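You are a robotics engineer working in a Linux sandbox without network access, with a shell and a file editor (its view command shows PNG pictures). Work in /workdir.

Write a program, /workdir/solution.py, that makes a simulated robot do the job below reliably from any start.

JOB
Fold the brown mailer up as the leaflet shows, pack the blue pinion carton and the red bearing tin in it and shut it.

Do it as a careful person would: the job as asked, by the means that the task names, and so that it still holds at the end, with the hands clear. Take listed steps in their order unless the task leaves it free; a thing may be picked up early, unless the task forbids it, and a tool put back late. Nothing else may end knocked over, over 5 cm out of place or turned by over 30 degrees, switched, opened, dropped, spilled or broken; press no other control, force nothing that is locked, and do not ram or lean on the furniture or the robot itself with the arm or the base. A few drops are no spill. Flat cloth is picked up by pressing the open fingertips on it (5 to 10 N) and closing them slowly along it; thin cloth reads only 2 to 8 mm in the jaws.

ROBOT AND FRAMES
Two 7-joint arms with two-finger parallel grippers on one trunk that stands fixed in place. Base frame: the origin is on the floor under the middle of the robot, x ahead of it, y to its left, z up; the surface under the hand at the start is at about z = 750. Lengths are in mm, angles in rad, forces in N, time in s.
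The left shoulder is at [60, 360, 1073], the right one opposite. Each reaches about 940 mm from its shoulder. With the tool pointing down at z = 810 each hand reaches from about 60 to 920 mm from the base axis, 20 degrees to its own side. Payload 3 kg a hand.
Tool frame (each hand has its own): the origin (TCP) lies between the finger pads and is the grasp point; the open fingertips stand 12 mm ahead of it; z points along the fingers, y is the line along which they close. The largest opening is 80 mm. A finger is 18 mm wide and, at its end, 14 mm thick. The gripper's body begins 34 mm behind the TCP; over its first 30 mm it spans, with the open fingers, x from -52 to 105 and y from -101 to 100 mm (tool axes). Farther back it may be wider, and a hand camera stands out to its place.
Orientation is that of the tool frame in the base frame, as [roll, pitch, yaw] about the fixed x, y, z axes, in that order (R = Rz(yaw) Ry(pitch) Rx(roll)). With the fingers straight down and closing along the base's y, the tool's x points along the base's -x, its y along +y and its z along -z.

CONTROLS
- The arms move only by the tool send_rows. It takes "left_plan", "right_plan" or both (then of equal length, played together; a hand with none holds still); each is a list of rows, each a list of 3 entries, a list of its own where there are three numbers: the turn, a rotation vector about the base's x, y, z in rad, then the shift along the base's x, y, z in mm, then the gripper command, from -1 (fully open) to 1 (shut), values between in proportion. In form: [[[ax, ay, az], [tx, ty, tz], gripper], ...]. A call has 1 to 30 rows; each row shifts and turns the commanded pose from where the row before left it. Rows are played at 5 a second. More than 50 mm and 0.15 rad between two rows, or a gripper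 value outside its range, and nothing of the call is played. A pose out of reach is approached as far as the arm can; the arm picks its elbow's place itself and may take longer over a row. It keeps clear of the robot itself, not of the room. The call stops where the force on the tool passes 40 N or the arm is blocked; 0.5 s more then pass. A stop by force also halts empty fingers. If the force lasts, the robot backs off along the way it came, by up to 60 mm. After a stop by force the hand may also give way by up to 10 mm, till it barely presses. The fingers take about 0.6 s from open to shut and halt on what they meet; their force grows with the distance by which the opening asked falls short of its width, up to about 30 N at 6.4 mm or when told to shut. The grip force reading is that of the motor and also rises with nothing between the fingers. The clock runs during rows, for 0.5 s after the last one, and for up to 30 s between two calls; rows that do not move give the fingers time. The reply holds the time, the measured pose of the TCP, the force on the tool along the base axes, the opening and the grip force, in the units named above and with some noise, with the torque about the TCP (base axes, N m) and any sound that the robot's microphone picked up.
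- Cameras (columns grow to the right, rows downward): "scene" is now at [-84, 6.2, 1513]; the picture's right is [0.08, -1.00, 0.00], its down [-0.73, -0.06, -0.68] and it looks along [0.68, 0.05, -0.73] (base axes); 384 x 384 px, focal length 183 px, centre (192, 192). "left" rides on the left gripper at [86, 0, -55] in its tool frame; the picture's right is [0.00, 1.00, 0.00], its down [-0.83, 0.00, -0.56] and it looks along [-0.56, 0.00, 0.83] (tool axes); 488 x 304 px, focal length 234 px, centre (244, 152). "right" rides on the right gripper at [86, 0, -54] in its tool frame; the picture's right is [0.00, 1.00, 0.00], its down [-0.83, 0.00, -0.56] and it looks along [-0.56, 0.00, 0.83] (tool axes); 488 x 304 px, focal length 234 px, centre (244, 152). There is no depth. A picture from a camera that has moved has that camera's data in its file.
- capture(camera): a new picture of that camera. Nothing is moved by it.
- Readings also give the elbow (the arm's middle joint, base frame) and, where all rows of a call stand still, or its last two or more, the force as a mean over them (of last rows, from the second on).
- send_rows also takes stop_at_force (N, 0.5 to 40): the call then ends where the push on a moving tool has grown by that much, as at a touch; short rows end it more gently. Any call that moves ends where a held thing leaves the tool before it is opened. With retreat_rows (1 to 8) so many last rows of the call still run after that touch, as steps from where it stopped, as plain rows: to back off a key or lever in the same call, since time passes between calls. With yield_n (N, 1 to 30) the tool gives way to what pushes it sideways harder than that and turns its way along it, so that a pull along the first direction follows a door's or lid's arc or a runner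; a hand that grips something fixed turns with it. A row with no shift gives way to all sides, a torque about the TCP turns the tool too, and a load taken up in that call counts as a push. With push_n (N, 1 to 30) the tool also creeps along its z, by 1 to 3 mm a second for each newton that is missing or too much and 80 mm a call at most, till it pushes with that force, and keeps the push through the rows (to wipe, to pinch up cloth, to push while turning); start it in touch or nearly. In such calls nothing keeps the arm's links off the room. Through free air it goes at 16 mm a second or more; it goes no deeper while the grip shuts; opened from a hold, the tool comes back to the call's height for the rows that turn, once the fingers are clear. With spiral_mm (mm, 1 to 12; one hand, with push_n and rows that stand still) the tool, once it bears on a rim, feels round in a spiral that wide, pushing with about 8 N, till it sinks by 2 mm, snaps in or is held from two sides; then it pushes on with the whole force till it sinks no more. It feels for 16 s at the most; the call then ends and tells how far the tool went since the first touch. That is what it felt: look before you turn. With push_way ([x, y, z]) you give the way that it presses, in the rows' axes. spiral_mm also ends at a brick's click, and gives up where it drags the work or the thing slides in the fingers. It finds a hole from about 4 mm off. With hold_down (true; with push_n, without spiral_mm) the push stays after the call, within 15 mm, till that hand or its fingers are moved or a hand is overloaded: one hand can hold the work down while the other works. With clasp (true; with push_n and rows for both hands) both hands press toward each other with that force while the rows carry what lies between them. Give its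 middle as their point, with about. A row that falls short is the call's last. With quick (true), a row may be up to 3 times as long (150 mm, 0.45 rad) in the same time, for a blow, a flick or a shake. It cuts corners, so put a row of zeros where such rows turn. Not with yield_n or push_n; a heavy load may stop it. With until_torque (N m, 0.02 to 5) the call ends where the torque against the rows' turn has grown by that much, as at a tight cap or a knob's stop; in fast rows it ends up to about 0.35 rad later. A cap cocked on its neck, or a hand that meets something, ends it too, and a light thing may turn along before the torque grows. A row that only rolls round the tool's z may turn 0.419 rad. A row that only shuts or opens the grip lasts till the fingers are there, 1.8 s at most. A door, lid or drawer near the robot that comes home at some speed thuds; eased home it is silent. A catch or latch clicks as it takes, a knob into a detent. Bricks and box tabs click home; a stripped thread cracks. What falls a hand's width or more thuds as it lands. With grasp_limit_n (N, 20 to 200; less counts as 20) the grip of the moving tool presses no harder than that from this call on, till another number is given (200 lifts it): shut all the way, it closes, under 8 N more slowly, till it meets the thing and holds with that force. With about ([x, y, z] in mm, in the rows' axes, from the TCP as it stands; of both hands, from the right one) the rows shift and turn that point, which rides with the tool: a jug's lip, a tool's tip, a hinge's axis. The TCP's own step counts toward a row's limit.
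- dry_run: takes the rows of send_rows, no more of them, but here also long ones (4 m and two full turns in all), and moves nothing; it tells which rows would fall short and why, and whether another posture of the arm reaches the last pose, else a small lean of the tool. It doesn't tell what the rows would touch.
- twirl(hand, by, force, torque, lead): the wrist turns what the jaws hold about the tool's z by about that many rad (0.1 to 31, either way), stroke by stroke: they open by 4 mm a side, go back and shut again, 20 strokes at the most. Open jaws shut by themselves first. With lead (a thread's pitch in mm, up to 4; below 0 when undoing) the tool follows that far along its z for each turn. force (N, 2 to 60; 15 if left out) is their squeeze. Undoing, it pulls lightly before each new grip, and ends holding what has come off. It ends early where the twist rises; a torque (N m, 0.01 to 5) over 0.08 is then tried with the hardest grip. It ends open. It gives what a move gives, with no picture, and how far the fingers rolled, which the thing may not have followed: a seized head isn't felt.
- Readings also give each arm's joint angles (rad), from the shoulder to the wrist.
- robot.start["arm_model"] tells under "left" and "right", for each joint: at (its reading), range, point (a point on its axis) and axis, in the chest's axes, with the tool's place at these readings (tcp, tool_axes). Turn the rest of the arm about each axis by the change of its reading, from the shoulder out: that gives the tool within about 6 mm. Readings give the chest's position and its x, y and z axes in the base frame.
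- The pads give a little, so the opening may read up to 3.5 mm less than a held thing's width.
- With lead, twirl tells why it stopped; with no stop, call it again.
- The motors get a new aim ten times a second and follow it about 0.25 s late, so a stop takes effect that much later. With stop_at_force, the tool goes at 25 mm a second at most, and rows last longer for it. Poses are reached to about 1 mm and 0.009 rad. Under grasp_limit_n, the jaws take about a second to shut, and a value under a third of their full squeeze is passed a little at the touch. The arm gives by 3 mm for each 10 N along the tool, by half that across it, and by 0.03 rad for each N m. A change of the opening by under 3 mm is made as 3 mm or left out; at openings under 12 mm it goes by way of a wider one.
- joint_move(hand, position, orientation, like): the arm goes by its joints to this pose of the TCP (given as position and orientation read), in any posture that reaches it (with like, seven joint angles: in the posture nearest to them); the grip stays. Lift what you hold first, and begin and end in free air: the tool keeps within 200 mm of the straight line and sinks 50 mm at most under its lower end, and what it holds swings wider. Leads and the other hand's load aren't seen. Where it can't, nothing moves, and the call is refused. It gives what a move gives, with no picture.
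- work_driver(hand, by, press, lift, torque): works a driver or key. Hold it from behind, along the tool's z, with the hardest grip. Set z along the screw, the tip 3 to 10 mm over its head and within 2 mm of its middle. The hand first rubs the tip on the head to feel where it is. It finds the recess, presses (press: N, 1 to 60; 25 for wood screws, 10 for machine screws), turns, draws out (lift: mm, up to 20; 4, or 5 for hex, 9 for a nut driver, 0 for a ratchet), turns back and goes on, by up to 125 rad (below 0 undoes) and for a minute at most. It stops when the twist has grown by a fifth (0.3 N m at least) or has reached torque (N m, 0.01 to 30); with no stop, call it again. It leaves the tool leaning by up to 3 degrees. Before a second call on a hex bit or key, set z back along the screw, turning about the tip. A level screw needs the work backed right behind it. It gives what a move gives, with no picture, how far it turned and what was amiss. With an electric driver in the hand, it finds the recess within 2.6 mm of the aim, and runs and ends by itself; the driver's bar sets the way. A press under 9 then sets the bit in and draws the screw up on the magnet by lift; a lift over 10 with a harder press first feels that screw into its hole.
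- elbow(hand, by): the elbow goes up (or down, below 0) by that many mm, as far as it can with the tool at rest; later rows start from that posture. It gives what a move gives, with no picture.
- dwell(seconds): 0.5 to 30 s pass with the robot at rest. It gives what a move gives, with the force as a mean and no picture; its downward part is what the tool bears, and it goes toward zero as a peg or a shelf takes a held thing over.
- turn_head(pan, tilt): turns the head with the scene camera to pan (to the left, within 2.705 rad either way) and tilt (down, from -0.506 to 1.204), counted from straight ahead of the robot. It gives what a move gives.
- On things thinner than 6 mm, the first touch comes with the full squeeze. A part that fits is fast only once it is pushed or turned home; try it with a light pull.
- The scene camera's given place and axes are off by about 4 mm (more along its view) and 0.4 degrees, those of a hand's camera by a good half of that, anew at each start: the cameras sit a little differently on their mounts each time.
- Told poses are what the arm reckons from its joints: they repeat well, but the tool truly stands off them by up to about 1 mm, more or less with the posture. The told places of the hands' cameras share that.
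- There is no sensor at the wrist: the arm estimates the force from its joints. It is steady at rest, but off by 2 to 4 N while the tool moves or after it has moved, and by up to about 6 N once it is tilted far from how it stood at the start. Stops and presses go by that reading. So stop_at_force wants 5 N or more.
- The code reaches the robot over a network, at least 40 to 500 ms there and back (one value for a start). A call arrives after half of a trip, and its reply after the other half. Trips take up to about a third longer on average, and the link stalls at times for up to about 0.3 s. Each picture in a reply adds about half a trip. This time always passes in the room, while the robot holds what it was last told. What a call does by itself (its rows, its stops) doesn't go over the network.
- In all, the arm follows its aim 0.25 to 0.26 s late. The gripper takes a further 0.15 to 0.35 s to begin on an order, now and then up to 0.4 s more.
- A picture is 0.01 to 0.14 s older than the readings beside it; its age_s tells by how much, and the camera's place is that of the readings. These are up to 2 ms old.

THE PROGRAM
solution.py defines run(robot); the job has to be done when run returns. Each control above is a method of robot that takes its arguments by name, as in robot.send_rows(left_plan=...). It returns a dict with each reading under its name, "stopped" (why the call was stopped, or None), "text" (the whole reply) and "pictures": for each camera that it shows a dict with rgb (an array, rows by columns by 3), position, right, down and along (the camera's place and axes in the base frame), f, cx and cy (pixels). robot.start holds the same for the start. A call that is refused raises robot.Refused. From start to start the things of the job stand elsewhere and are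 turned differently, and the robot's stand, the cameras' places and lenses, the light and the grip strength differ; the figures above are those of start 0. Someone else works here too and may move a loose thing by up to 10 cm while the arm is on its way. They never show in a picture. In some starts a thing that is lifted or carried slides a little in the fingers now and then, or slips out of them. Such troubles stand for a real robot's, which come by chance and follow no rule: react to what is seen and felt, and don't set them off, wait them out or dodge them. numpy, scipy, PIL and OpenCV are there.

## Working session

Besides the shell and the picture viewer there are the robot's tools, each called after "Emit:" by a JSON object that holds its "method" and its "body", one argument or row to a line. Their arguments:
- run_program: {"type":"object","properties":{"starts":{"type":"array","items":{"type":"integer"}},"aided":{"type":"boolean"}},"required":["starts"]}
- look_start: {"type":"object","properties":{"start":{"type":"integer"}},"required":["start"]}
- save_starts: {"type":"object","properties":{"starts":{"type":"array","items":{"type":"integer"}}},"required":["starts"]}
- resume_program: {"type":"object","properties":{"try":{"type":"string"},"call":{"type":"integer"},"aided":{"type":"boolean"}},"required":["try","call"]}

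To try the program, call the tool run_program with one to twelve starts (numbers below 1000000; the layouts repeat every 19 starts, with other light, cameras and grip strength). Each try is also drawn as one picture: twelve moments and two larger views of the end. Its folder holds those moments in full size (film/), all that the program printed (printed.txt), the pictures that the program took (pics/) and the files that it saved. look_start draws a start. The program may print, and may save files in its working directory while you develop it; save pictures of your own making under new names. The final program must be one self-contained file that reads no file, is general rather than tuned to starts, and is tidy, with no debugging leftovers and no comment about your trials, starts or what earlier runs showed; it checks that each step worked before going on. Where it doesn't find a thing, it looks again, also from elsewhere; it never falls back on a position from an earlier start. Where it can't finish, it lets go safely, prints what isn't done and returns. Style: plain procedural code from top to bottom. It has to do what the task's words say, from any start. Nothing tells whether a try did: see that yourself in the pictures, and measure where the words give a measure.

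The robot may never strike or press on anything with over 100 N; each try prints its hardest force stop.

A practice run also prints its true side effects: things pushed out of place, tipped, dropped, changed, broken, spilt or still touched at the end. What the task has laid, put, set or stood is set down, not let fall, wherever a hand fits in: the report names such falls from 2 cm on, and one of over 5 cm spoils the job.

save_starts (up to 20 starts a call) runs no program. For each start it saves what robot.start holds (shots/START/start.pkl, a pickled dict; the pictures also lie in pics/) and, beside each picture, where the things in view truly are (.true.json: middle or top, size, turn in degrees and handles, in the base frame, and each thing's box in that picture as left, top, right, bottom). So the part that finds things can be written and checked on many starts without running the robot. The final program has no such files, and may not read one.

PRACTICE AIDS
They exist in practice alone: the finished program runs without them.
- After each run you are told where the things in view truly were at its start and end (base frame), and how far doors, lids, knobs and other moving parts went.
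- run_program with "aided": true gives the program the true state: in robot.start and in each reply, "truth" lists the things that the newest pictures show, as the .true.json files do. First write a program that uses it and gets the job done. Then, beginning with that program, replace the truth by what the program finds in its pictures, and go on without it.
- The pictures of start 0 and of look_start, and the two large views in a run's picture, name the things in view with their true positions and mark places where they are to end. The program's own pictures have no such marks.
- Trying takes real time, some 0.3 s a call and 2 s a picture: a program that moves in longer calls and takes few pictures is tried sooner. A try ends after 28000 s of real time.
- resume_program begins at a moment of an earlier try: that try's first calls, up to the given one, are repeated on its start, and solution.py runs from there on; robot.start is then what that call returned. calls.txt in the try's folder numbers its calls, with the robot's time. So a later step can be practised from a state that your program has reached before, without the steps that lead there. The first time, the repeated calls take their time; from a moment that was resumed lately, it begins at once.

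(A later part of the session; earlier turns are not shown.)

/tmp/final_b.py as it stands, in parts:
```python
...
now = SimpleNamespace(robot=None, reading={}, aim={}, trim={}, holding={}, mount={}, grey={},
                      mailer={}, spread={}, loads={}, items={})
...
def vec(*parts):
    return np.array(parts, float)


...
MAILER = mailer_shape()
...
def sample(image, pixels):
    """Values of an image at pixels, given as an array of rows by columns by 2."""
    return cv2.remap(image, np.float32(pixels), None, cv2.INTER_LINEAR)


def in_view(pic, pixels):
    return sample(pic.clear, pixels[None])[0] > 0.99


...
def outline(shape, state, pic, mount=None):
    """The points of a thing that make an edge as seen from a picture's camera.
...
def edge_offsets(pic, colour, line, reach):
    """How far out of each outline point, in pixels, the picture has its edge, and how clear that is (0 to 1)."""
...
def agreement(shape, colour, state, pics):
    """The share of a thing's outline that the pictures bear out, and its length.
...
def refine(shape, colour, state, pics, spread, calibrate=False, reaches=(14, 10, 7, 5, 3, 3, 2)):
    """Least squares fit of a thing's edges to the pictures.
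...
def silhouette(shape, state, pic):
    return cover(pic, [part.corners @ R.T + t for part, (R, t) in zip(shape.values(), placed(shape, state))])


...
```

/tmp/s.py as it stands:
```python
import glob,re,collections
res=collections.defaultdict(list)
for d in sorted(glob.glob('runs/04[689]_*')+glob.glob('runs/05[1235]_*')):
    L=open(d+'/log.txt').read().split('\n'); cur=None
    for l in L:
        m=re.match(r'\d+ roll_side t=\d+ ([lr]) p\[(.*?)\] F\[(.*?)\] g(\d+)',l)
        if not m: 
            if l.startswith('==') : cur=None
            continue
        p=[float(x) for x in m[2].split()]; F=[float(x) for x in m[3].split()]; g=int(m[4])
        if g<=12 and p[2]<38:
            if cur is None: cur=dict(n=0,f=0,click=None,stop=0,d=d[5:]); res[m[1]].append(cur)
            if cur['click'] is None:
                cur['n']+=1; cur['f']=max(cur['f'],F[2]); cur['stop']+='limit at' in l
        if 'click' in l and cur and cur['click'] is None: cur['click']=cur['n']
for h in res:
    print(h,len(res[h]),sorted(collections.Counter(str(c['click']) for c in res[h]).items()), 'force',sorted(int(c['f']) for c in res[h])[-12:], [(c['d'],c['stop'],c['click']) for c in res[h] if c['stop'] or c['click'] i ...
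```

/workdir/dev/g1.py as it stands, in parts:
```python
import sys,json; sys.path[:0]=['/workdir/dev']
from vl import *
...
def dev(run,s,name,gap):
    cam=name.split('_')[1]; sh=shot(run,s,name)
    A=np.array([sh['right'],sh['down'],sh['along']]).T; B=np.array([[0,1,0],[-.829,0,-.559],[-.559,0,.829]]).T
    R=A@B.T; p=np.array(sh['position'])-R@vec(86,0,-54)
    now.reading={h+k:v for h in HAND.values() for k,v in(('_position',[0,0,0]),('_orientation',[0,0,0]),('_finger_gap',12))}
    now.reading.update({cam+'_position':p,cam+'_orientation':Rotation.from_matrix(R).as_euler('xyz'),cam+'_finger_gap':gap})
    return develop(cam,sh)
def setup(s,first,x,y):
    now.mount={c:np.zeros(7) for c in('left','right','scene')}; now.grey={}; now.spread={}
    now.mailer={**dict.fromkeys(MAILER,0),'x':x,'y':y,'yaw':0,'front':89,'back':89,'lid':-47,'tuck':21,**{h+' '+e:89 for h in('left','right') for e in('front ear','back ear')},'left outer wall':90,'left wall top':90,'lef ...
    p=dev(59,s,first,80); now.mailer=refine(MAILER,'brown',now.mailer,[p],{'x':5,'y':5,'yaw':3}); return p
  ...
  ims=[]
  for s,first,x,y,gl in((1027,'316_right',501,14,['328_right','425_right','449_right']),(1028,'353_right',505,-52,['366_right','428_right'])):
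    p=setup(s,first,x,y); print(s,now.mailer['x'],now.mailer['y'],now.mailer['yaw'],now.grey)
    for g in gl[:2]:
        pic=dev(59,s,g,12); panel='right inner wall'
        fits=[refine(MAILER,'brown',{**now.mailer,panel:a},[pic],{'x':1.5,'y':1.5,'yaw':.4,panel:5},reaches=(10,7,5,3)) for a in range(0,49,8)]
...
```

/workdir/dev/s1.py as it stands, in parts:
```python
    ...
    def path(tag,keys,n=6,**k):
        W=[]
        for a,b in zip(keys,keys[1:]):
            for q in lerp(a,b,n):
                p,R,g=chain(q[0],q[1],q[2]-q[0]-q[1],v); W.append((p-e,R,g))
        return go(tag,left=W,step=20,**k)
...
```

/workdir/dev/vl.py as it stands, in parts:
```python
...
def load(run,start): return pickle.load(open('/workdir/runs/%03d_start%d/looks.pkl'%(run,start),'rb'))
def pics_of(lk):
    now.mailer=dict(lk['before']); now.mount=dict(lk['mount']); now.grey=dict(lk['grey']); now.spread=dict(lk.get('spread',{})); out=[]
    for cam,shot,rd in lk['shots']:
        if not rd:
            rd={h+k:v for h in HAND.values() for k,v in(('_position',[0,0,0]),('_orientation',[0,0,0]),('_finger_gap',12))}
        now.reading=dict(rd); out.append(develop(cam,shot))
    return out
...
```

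View /workdir/m2.png

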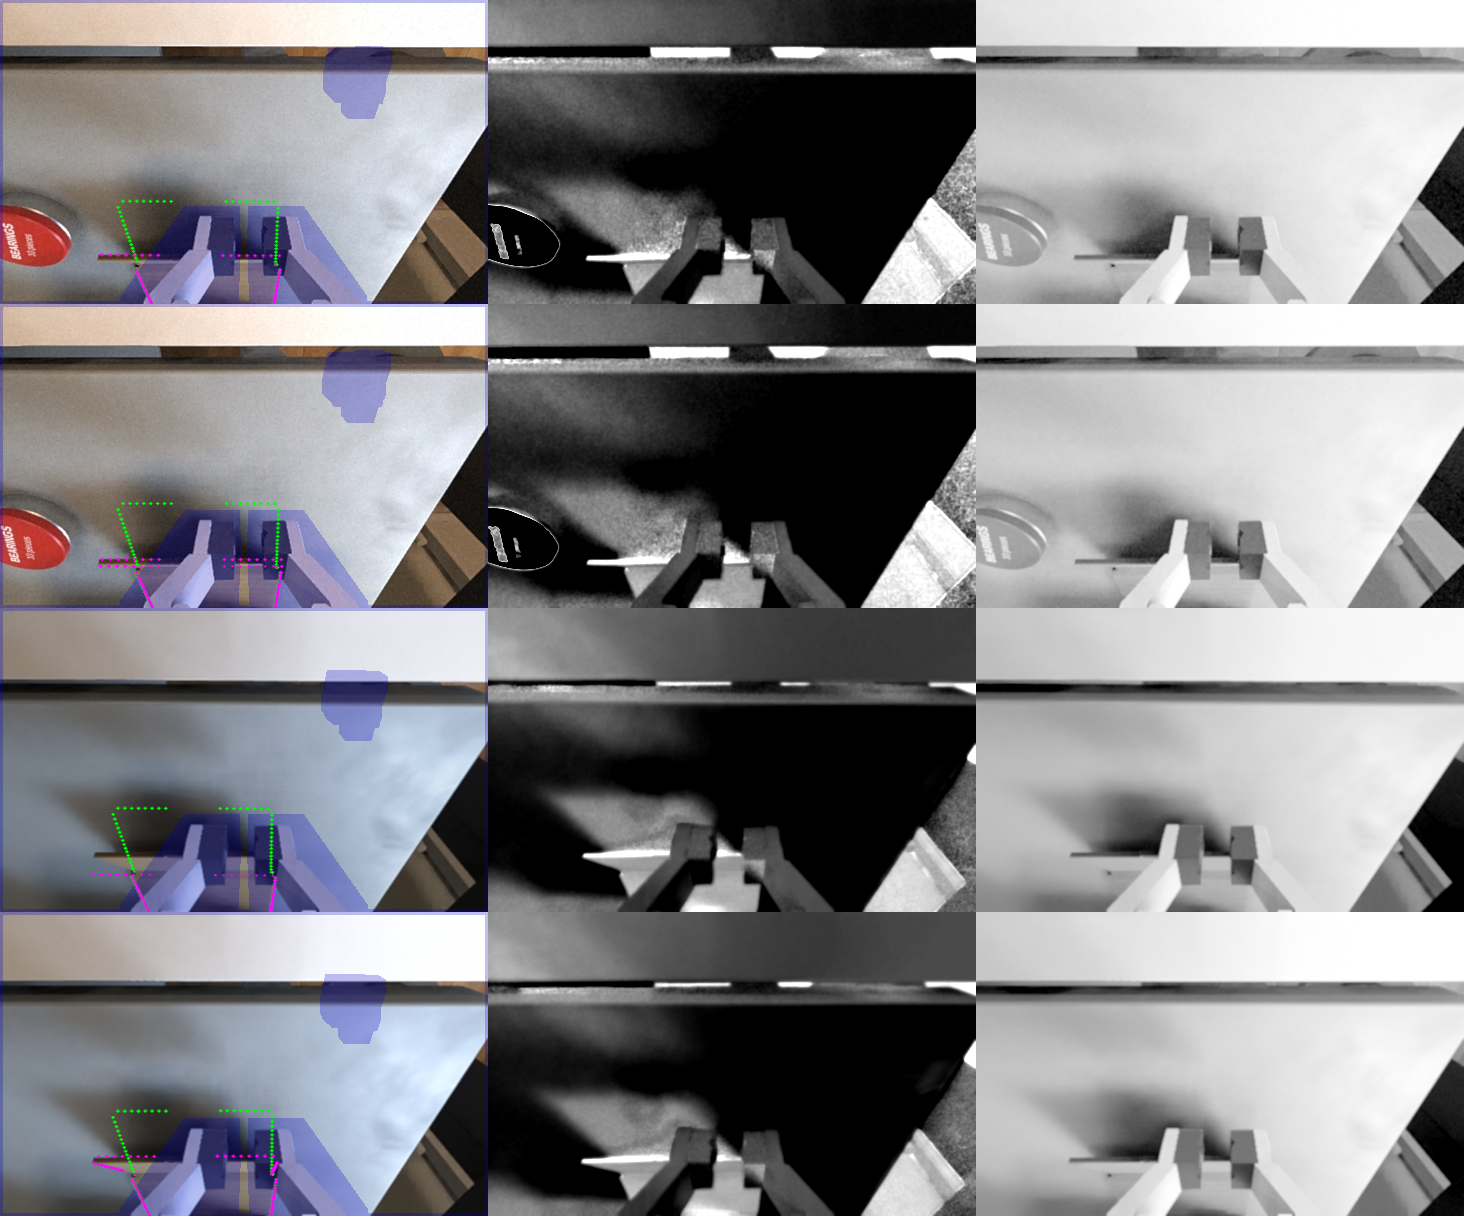

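```bash
cd /workdir; cat > dev/g2.py <<'PY'
import sys,glob,re; sys.path[:0]=['/workdir/dev']
from g1 import *
def feats(pic,panel):
    out=[]; idx=list(MAILER).index(panel)
    for a in range(0,49,8):
        f=refine(MAILER,'brown',{**now.mailer,panel:a},[pic],{'x':1.5,'y':1.5,'yaw':.4,panel:5},reaches=(10,7,5,3))
        line=outline(MAILER,f,pic); off,cl=edge_offsets(pic,'brown',line,3); vis=in_view(pic,line.pixels)
        sil=silhouette(MAILER,f,pic)*pic.clear; br=pic.colour['brown']
        steps=vec(-4,-3,-2,-1,1,2,3,4)[:,None,None]
        out.append(dict(a=f[panel],area=sil.sum(),fill=(sil*br).sum(),fill2=(sil*br**2).sum(),ag=agreement(MAILER,'brown',f,[pic]),off=off,cl=cl,vis=vis,free=line.free,own=line.parts==idx,
            tone=sample(br,line.pixels+steps*line.across),light=sample(pic.light,line.pixels+steps*line.across)))
    return out
D=[]
part=int(sys.argv[1])
if part==0:
  for s,first,x,y,gl in((1027,'316_right',501,14,[328,339,354,366,378,390,425,438,449]),(1028,'353_right',505,-52,[366,377,388,402,417,428])):
    setup(s,first,x,y)
    for g in gl: D.append(dict(id='59:%d:%d'%(s,g),panel='right inner wall',true=30 if s==1027 else 25,f=feats(dev(59,s,'%d_right'%g,12),'right inner wall')))
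for f in sorted(glob.glob('runs/*/looks.pkl'))[part::2]:
    for lk in pickle.load(open(f,'rb')):
        if lk['who']=='glance' and lk['panel'] in lk['known']:
            try: pic,=pics_of(lk)
            except Exception as e: print(f,e); continue
            D.append(dict(id='%s:%s:%d'%(*re.findall(r'\d+',f),lk['n']),panel=lk['panel'],true=lk['true'][lk['panel']],f=feats(pic,lk['panel'])))
pickle.dump(D,open('/tmp/gl%d.pkl'%part,'wb')); print(len(D))
PY
export OMP_NUM_THREADS=1 OPENBLAS_NUM_THREADS=1; time (python3 dev/g2.py 0 & python3 dev/g2.py 1; wait)
```

```text
192
223
real	2m46.282s
user	4m19.847s
sys	0m2.612s
```

```bash
cd /workdir; cat > dev/g3.py <<'PY'
import pickle,numpy as np,collections
D=pickle.load(open('/tmp/gl0.pkl','rb'))+pickle.load(open('/tmp/gl1.pkl','rb'))
print(collections.Counter((d['panel'],int(d['true']//8*8)) for d in D))
def met(f,own=True):
    k=f['vis']&f['free']&(f['own'] if own else True); return k,(np.abs(f['off'])<2)*f['cl']
S={'fill.45':lambda f:f['fill']-.45*f['area'],'fill.55':lambda f:f['fill']-.55*f['area'],'fill.62':lambda f:f['fill']-.62*f['area'],'fill.7':lambda f:f['fill']-.7*f['area'],
 'sq.45':lambda f:f['fill2']-.45*f['area'],
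 'ag':lambda f:f['ag'][0],'agprod':lambda f:f['ag'][0]*f['ag'][1]}
for lam in(200,500,1000,2000): S['fill+ag%d'%lam]=lambda f,lam=lam:f['fill']-.45*f['area']+lam*f['ag'][0]
for lam in(300,1000): S['fill.6+ag%d'%lam]=lambda f,lam=lam:f['fill']-.6*f['area']+lam*f['ag'][0]
for n,s in S.items():
    bad=[];off=[];marg=[]
    for d in D:
        sc=np.array([s(f) for f in d['f']]); an=np.array([f['a'] for f in d['f']]); a=an[sc.argmax()]
        if (a>16)!=(d['true']>16) and abs(a-d['true'])>4: bad.append((d['id'],d['panel'][:7],round(d['true']),round(a)))
        elif abs(a-d['true'])>6: off.append((d['id'],d['panel'][:7],round(d['true']),round(a)))
    print(n,'wrong',len(bad),bad[:5],'off',len(off),off[:5])
PY
python3 dev/g3.py
```

```text
Counter({('tuck', 24): 70, ('front', 16): 69, ('tuck', 8): 64, ('right inner wall', 16): 43, ('right inner wall', 24): 40, ('left inner wall', 24): 40, ('left inner wall', 16): 30, ('left inner wall', 0): 15, ('tuck', -8): 9, ('front', 0): 9, ('tuck', 0): 8, ('right inner wall', 0): 5, ('left inner wall', -8): 3, ('tuck', 16): 2, ('front', 24): 2, ('right inner wall', -8): 2, ('front', 8): 2, ('left inner wall', 8): 2})
fill.45 wrong 16 [('59:1027:328', 'right i', 30, 9), ('59:1027:339', 'right i', 30, 10), ('59:1027:354', 'right i', 30, 10), ('59:1027:366', 'right i', 30, 9), ('59:1027:378', 'right i', 30, 10)] off 1 [('048:36:44', 'front', 20, 38)]
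fill.55 wrong 1 [('045:8:288', 'right i', 7, 29)] off 3 [('049:99:112', 'tuck', 26, 20), ('048:36:44', 'front', 20, 48), ('051:113:110', 'tuck', 26, 43)]
fill.62 wrong 1 [('045:8:288', 'right i', 7, 29)] off 8 [('049:99:112', 'tuck', 26, 20), ('052:122:141', 'tuck', 26, 48), ('053:122:144', 'tuck', 26, 48), ('055:136:43', 'front', 19, 40), ('041:0:42', 'front', 22, 48)]
fill.7 wrong 1 [('045:8:288', 'right i', 7, 29)] off 20 [('046:21:40', 'front', 20, 41), ('046:33:42', 'front', 21, 40), ('049:99:112', 'tuck', 26, 46), ('052:122:141', 'tuck', 26, 48), ('053:122:144', 'tuck', 26, 48)]
sq.45 wrong 3 [('045:8:288', 'right i', 7, 29), ('052:122:128', 'tuck', 10, 47), ('051:113:99', 'tuck', 8, 47)] off 13 [('049:99:112', 'tuck', 26, 46), ('052:122:141', 'tuck', 26, 48), ('053:122:144', 'tuck', 26, 48), ('055:136:43', 'front', 19, 48), ('041:0:42', 'front', 22, 48)]
ag wrong 8 [('59:1027:328', 'right i', 30, 15), ('59:1027:339', 'right i', 30, 15), ('59:1027:354', 'right i', 30, 15), ('59:1027:366', 'right i', 30, 9), ('59:1027:378', 'right i', 30, 16)] off 5 [('048:35:203', 'left in', 30, 48), ('049:104:40', 'front', 19, 48), ('049:108:201', 'left in', 32, 47), ('049:97:227', 'left in', 30, 48), ('053:130:62', 'front', 20, 38)]
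agprod wrong 18 [('59:1027:328', 'right i', 30, 15), ('59:1027:339', 'right i', 30, 15), ('59:1027:354', 'right i', 30, 15), ('59:1027:366', 'right i', 30, 9), ('59:1027:378', 'right i', 30, 16)] off 16 [('041:1:100', 'tuck', 25, 18), ('041:5:95', 'tuck', 26, 32), ('045:6:110', 'tuck', 24, 32), ('045:8:182', 'left in', 27, 21), ('048:35:203', 'left in', 30, 48)]
fill+ag200 wrong 9 [('59:1027:328', 'right i', 30, 15), ('59:1027:339', 'right i', 30, 10), ('59:1027:354', 'right i', 30, 15), ('59:1027:366', 'right i', 30, 9), ('59:1027:378', 'right i', 30, 10)] off 0 []
fill+ag500 wrong 7 [('59:1027:328', 'right i', 30, 15), ('59:1027:339', 'right i', 30, 15), ('59:1027:354', 'right i', 30, 15), ('59:1027:366', 'right i', 30, 9), ('59:1027:378', 'right i', 30, 10)] off 0 []
fill+ag1000 wrong 7 [('59:1027:328', 'right i', 30, 15), ('59:1027:339', 'right i', 30, 15), ('59:1027:354', 'right i', 30, 15), ('59:1027:366', 'right i', 30, 9), ('59:1027:378', 'right i', 30, 16)] off 0 []
fill+ag2000 wrong 7 [('59:1027:328', 'right i', 30, 15), ('59:1027:339', 'right i', 30, 15), ('59:1027:354', 'right i', 30, 15), ('59:1027:366', 'right i', 30, 9), ('59:1027:378', 'right i', 30, 16)] off 0 []
fill.6+ag300 wrong 1 [('045:8:288', 'right i', 7, 29)] off 6 [('052:122:141', 'tuck', 26, 48), ('053:122:144', 'tuck', 26, 48), ('041:0:42', 'front', 22, 48), ('045:0:41', 'front', 21, 48), ('048:36:44', 'front', 20, 48)]
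fill.6+ag1000 wrong 1 [('045:8:288', 'right i', 7, 29)] off 1 [('048:36:44', 'front', 20, 31)]
```

```bash
cd /workdir; cat > dev/g4.py <<'PY'
import pickle,numpy as np
D=pickle.load(open('/tmp/gl0.pkl','rb'))+pickle.load(open('/tmp/gl1.pkl','rb'))
for d in D:
    if d['id'] in('045:8:288','59:1027:328','59:1027:366','048:36:44'): print(d['id'],d['true'],[(round(f['a']),int(f['area']),int(f['fill']),round(float(f['ag'][0]),2),f['ag'][1]) for f in d['f']])
for th in(.5,.53,.55,.58,.6,.65):
  for lam in(300,600,1000,2000):
    bad=[];off=[];M=[]
    for d in D:
        sc=np.array([f['fill']-th*f['area']+lam*f['ag'][0] for f in d['f']]); an=np.array([f['a'] for f in d['f']]); a=an[sc.argmax()]
        if (a>16)!=(d['true']>16) and abs(a-d['true'])>4: bad.append(d['id'])
        elif abs(a-d['true'])>6: off.append(d['id'])
        g=np.abs(an-d['true'])<6
        if g.any(): M.append((sc[g].max()-sc[~g].max())/(lam+500))
    print(th,lam,'wrong',bad[:4],len(bad),'off',off[:3],len(off),np.sort(M)[[0,2,5,10,20,40]].round(2))
PY
python3 dev/g4.py; grep -n -B3 -A6 "^288 GLANCE" runs/045_start8/log.txt | cut -c1-170; S=1.5 python3 dev/vl.py 45:8:288 48:36:44; cp /tmp/v.png m2.png
```

```text
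59:1027:328 30 [(0, 3704, 1713, 0.12, 26), (9, 2640, 1438, 0.25, 20), (15, 2152, 1199, 0.38, 21), (30, 887, 610, 0.3, 6), (30, 857, 597, 0.25, 5), (40, 1200, 318, 0.0, 19), (49, 1140, 378, 0.0, 17)]
59:1027:366 30 [(1, 3637, 1679, 0.16, 25), (9, 2552, 1376, 0.33, 21), (15, 2026, 1114, 0.33, 21), (30, 808, 561, 0.3, 6), (30, 809, 562, 0.3, 6), (40, 1146, 308, 0.0, 20), (48, 1155, 386, 0.05, 15)]
045:8:288 7.1 [(0, 3914, 1418, 0.0, 29), (8, 2898, 1251, 0.05, 21), (16, 2219, 1044, 0.04, 23), (29, 1005, 819, 0.35, 9), (29, 937, 787, 0.3, 9), (40, 1278, 429, 0.0, 18), (48, 1155, 449, 0.0, 14)]
048:36:44 20.5 [(0, 23589, 7873, 0.32, 76), (8, 20772, 7960, 0.33, 70), (20, 15379, 8109, 0.98, 59), (21, 15391, 8110, 0.97, 59), (31, 10431, 5922, 0.54, 39), (38, 10270, 5874, 0.4, 60), (48, 10237, 5858, 0.42, 57)]
0.5 300 wrong ['59:1027:339', '045:8:288'] 2 off ['048:36:44'] 1 [-0.76 -0.01  0.05  0.11  0.25  0.33]
0.5 600 wrong ['59:1027:328', '59:1027:339', '045:8:288'] 3 off ['048:36:44'] 1 [-0.63 -0.02  0.02  0.14  0.23  0.32]
0.5 1000 wrong ['59:1027:328', '59:1027:339', '045:8:288'] 3 off [] 0 [-0.54 -0.03  0.01  0.16  0.24  0.29]
0.5 2000 wrong ['59:1027:328', '59:1027:339', '59:1027:354', '59:1027:366'] 7 off [] 0 [-0.45 -0.05 -0.    0.13  0.2   0.25]
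0.53 300 wrong ['045:8:288'] 1 off ['048:36:44'] 1 [-0.83  0.03  0.09  0.13  0.24  0.34]
0.53 600 wrong ['59:1027:339', '045:8:288'] 2 off ['048:36:44'] 1 [-0.68 -0.02  0.05  0.13  0.23  0.31]
0.53 1000 wrong ['59:1027:339', '045:8:288'] 2 off [] 0 [-0.58  0.    0.03  0.16  0.23  0.28]
0.53 2000 wrong ['59:1027:328', '59:1027:339', '59:1027:378', '045:8:288'] 4 off [] 0 [-0.47 -0.03  0.01  0.14  0.2   0.25]
0.55 300 wrong ['045:8:288'] 1 off ['048:36:44'] 1 [-0.88  0.06  0.1   0.15  0.22  0.33]
0.55 600 wrong ['045:8:288'] 1 off ['048:36:44'] 1 [-0.72  0.01  0.08  0.15  0.23  0.29]
0.55 1000 wrong ['59:1027:339', '045:8:288'] 2 off ['048:36:44'] 1 [-0.61 -0.04  0.05  0.16  0.22  0.27]
0.55 2000 wrong ['59:1027:328', '59:1027:339', '045:8:288'] 3 off [] 0 [-0.49 -0.02  0.03  0.14  0.2   0.24]
0.58 300 wrong ['045:8:288'] 1 off ['048:36:44', '051:113:110'] 2 [-0.95 -0.06  0.06  0.15  0.22  0.31]
0.58 600 wrong ['045:8:288'] 1 off ['048:36:44'] 1 [-0.77  0.04  0.11  0.12  0.2   0.28]
0.58 1000 wrong ['59:1027:339', '045:8:288'] 2 off ['048:36:44'] 1 [-0.65 -0.01  0.08  0.15  0.21  0.27]
0.58 2000 wrong ['59:1027:328', '59:1027:339', '045:8:288'] 3 off [] 0 [-0.51 -0.01  0.04  0.13  0.18  0.24]
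0.6 300 wrong ['045:8:288'] 1 off ['052:122:141', '053:122:144', '041:0:42'] 6 [-0.99 -0.14 -0.06  0.17  0.21  0.3 ]
0.6 600 wrong ['045:8:288'] 1 off ['048:36:44'] 1 [-0.81  0.04  0.06  0.12  0.21  0.28]
0.6 1000 wrong ['045:8:288'] 1 off ['048:36:44'] 1 [-0.67  0.01  0.08  0.15  0.2   0.25]
0.6 2000 wrong ['59:1027:339', '045:8:288'] 2 off [] 0 [-0.52  0.    0.04  0.12  0.19  0.23]
0.65 300 wrong ['045:8:288'] 1 off ['052:122:141', '053:122:144', '041:0:42'] 6 [-1.15 -0.52 -0.34  0.06  0.19  0.26]
0.65 600 wrong ['045:8:288'] 1 off ['052:122:141', '053:122:144', '041:0:42'] 6 [-0.89 -0.23 -0.12  0.1   0.19  0.26]
0.65 1000 wrong ['045:8:288'] 1 off ['052:122:141', '053:122:144', '045:0:41'] 4 [-0.73 -0.08  0.03  0.09  0.18  0.24]
0.65 2000 wrong ['59:1027:339', '045:8:288'] 2 off ['048:36:44'] 1 [-0.56 -0.03  0.03  0.12  0.16  0.21]
285-285 pry t=572 r p[ -28. -217.   12.] F[-1. -1. 11.] g12 | F=88 B=90 L=-47 lbe=89 lO=90 lI=87 rfe=87 rbe=87 rT=4 rI=2 | [1. 2. 3.] y0 t1
286-286 pry t=575 r p[ -29. -185.   60.] F[ 2. -3.  2.] g12 | F=88 B=90 lbe=89 lO=90 lI=87 rfe=87 rbe=87 rT=42 rI=21 | [2. 3. 2.] y0 t1
287-287 pry t=577 r p[ -28. -226.   43.] F[ 1. -1. -0.] g12 | F=88 B=90 L=-47 lbe=89 lO=90 lI=87 rfe=87 rbe=87 rT=17 rI=7 | [1. 1. 2.] y0 t1
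288:288 GLANCE right inner wall 29 7.1
289-289 pry t=579 r p[ -28. -224.   16.] F[ 2. -0.  0.] g12 | F=88 B=90 L=-47 lbe=89 lO=90 lI=87 rfe=87 rbe=87 rT=17 rI=7 | [1. 1. 2.] y0 t1
290-290 crease_inner t=582 r p[ -30. -132.   45.] F[ 1. -1.  3.] g12 | F=88 B=90 lbe=89 lO=90 lI=87 rfe=87 rbe=87 rO=6 rT=112 rI=16 | [1. 2. 2.] y0 t1
291-291 crease_inner t=584 r p[ -28. -112.   22.] F[-1. -5.  7.] g12 | F=87 B=88 lbe=89 lO=90 lI=87 rfe=108 rbe=108 rT=156 rI=16 rw=-3 | [2. 3. 2.] y1 t0
292-292 crease_inner.W t=588 | F=87 B=88 lbe=89 lO=90 lI=87 rfe=108 rbe=109 rT=156 rI=17 rw=-3 | [2. 3. 2.] y1 t0
293-293 crease_inner t=592 r p[ -29. -193.  151.] F[-1.  0.  0.] g12 | F=87 B=88 L=-47 lbe=89 lO=90 lI=87 rfe=106 rbe=107 rT=156 rI=16 | [1. 1. 2.] y0 t0
294-294 LOOK crease_inner r 0.3s d(2.6 3.3 -1.4)n10 F=87-1 B=88+0 L=-47-2 lfe=89-5 lbe=89-1 lO=90-0 lI=87+3 rfe=106-19 rbe=106-22 rT=156-125 moved 7.1
```

View /workdir/m2.png

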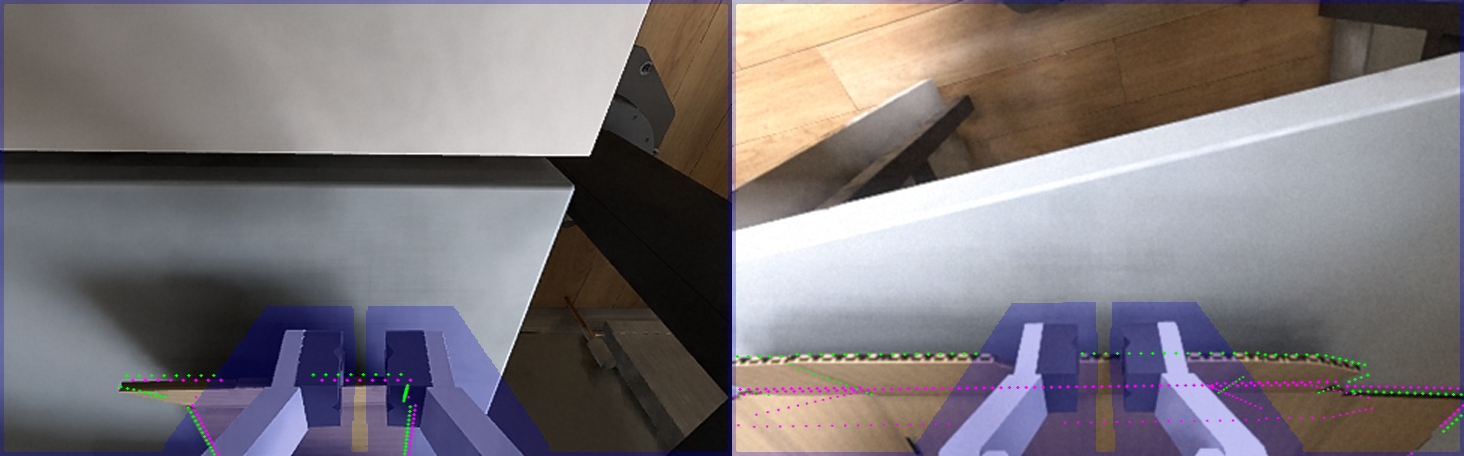

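```bash
cd /workdir; cat > dev/g5.py <<'PY'
import pickle,numpy as np
D=[d for d in pickle.load(open('/tmp/gl0.pkl','rb'))+pickle.load(open('/tmp/gl1.pkl','rb')) if d['id']!='045:8:288']
for name,w in(('met-unmet',.5),('met-2unmet',2/3),('unmet',1)):
  for mu in(0,10,20,40,80,160,1e4):
    bad=[];off=[];M=[]
    for d in D:
        sc=np.array([f['fill']-.45*f['area']+mu*(f['ag'][0]*max(f['ag'][1],20)-w*f['ag'][1]) for f in d['f']]); an=np.array([f['a'] for f in d['f']]); a=an[sc.argmax()]
        if (a>16)!=(d['true']>16) and abs(a-d['true'])>4: bad.append(d['id'])
        elif abs(a-d['true'])>6: off.append(d['id'])
        g=np.abs(an-d['true'])<6
        if g.any(): M.append((sc[g].max()-sc[~g].max())/(mu*12+500))
    print(name,mu,'wrong',bad[:3],len(bad),'off',off[:3],len(off),np.sort(M)[[0,1,2,5,10,20,40]].round(2))
PY
python3 dev/g5.py
```

```text
met-unmet 0 wrong ['59:1027:328', '59:1027:339', '59:1027:354'] 15 off ['048:36:44'] 1 [-0.14 -0.13 -0.12 -0.08 -0.07  0.22  0.35]
met-unmet 10 wrong [] 0 off [] 0 [0.   0.02 0.05 0.06 0.2  0.33 0.49]
met-unmet 20 wrong [] 0 off [] 0 [0.07 0.1  0.12 0.14 0.26 0.4  0.54]
met-unmet 40 wrong [] 0 off [] 0 [0.11 0.13 0.2  0.23 0.32 0.48 0.62]
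met-unmet 80 wrong [] 0 off [] 0 [0.04 0.2  0.25 0.29 0.38 0.48 0.64]
met-unmet 160 wrong [] 0 off ['053:131:176'] 1 [-0.01  0.24  0.25  0.33  0.4   0.5   0.65]
met-unmet 10000.0 wrong [] 0 off ['053:131:176'] 1 [-0.08  0.17  0.25  0.33  0.38  0.5   0.67]
met-2unmet 0 wrong ['59:1027:328', '59:1027:339', '59:1027:354'] 15 off ['048:36:44'] 1 [-0.14 -0.13 -0.12 -0.08 -0.07  0.22  0.35]
met-2unmet 10 wrong [] 0 off [] 0 [0.04 0.06 0.09 0.1  0.19 0.32 0.51]
met-2unmet 20 wrong [] 0 off [] 0 [0.13 0.16 0.18 0.2  0.32 0.46 0.6 ]
met-2unmet 40 wrong [] 0 off [] 0 [0.23 0.26 0.28 0.33 0.42 0.56 0.66]
met-2unmet 80 wrong [] 0 off [] 0 [0.24 0.33 0.38 0.43 0.49 0.6  0.71]
met-2unmet 160 wrong [] 0 off [] 0 [0.24 0.41 0.42 0.52 0.55 0.61 0.72]
met-2unmet 10000.0 wrong [] 0 off [] 0 [0.01 0.13 0.19 0.23 0.39 0.58 0.69]
unmet 0 wrong ['59:1027:328', '59:1027:339', '59:1027:354'] 15 off ['048:36:44'] 1 [-0.14 -0.13 -0.12 -0.08 -0.07  0.22  0.35]
unmet 10 wrong [] 0 off [] 0 [0.11 0.13 0.15 0.17 0.19 0.39 0.54]
unmet 20 wrong [] 0 off [] 0 [0.26 0.27 0.29 0.33 0.35 0.46 0.61]
unmet 40 wrong [] 0 off [] 0 [0.32 0.37 0.39 0.43 0.48 0.54 0.59]
unmet 80 wrong [] 0 off [] 0 [0.15 0.2  0.21 0.32 0.4  0.47 0.54]
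unmet 160 wrong [] 0 off ['046:21:40', '048:37:40', '055:134:41'] 8 [-0.31 -0.24 -0.21 -0.06  0.12  0.27  0.41]
unmet 10000.0 wrong ['048:35:41', '049:103:53', '053:126:46'] 3 off ['041:1:42', '045:12:42', '046:21:40'] 31 [-1.07 -0.98 -0.98 -0.82 -0.65 -0.3   0.01]
```

```bash
cd /workdir; cmp solution.py /tmp/final_b.py && echo same; grep -n "def glance" -A45 src/c_see.py; grep -n "def agreement" -A30 src/c_see.py; grep -n "def fold_score" -A25 src/c_see.py; cat dev/g5.py
```

```text
same
283:def glance(side, panel):
284-    """How far a panel of the held mailer has come off the table, from a close picture."""
285-    pics = pictures(HAND[side])
286-    fits = [refine(MAILER, "brown", {**now.mailer, panel: angle}, pics, {"x": 1.5, "y": 1.5, "yaw": 0.4, panel: 5},
287-                   reaches=(10, 7, 5, 3)) for angle in range(0, 49, 8)]
288-    expect({panel: max(fits, key=lambda fit: fold_score(fit, pics))[panel]}, 3)
289-    return now.mailer[panel]
133:def agreement(shape, colour, state, pics):
134-    """The share of a thing's outline that the pictures bear out, and its length.
135-
136-    Only the outline against a background of another colour counts.
137-    """
138-    found = []
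139-    for pic in pics:
140-        line = outline(shape, state, pic)
141-        offsets, clarity = edge_offsets(pic, colour, line, 3)
142-        met = (np.abs(offsets) < 2) & (clarity > 0.15)
143-        alike = sample(pic.colour[colour], line.pixels + vec(-4, 4, 10)[:, None, None] * line.across).min(axis=0) > 0.5
144-        found += list(met[line.free & in_view(pic, line.pixels) & (met | ~alike)])
145-    return sum(found) / max(len(found), 20), len(found)
146-
147-
148-def refine(shape, colour, state, pics, spread, calibrate=False, reaches=(14, 10, 7, 5, 3, 3, 2)):
149-    """Least squares fit of a thing's edges to the pictures.
150-
151-    spread tells for each entry of state how far it may be off. With calibrate, the place, turn
152-    and edge bias of each camera are fitted too. Gives the new state.
153-    """
154-    names = list(spread)
155-    cameras = sorted({pic.camera for pic in pics}) if calibrate else []
156-    scale = np.r_[list(spread.values()), [2.5, 2.5, 2.5, 0.25, 0.25, 0.25, 0.5] * len(cameras)]
157-    change = np.zeros(len(scale))
158-
159-    def unpack(change):
160-        moved = {**state, **{name: state[name] + d for name, d in zip(names, change)}}
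161-        return moved, {**now.mount, **dict(zip(cameras, change[len(names):].reshape(-1, 7)))}
162-
163-    def shifts(change, lines):
219:def fold_score(state, pics):
220-    """How well the mailer in this state fills the brown of the pictures and nothing else."""
221-    return sum(float((silhouette(MAILER, state, pic) * pic.clear * (pic.colour["brown"] - 0.45)).sum()) for pic in pics)
222-
223-
224-def stands_out(shape, colour, state, pic):
225-    """By how much a thing's place in a picture has more of its colour than the band round it (0 to 1)."""
226-    inside = silhouette(shape, state, pic)
227-    width = 2 * int(0.15 * np.sqrt(inside.sum())) + 5
228-    band = cv2.dilate(inside, np.ones((width, width), np.uint8)) - inside
229-    inner, outer = ((mask * pic.clear * pic.colour[colour]).sum() / max((mask * pic.clear).sum(), 150)
230-                    for mask in (inside, band))
231-    return inner - outer
232-
233-
234-def pictures(*cameras):
235-    return [develop(camera, call("capture", camera=camera)["pictures"][camera]) for camera in cameras]
236-
237-
238-def expect(folds, spread=8):
239-    """Note the angles that a step should have left, and how far off they may be."""
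240-    now.mailer.update(folds)
241-    now.spread.update(dict.fromkeys(folds, spread))
242-
243-
244-def fit_mailer(state, pics, unsure):
import pickle,numpy as np
D=[d for d in pickle.load(open('/tmp/gl0.pkl','rb'))+pickle.load(open('/tmp/gl1.pkl','rb')) if d['id']!='045:8:288']
for name,w in(('met-unmet',.5),('met-2unmet',2/3),('unmet',1)):
  for mu in(0,10,20,40,80,160,1e4):
    bad=[];off=[];M=[]
    for d in D:
        sc=np.array([f['fill']-.45*f['area']+mu*(f['ag'][0]*max(f['ag'][1],20)-w*f['ag'][1]) for f in d['f']]); an=np.array([f['a'] for f in d['f']]); a=an[sc.argmax()]
        if (a>16)!=(d['true']>16) and abs(a-d['true'])>4: bad.append(d['id'])
        elif abs(a-d['true'])>6: off.append(d['id'])
        g=np.abs(an-d['true'])<6
        if g.any(): M.append((sc[g].max()-sc[~g].max())/(mu*12+500))
    print(name,mu,'wrong',bad[:3],len(bad),'off',off[:3],len(off),np.sort(M)[[0,1,2,5,10,20,40]].round(2))
```

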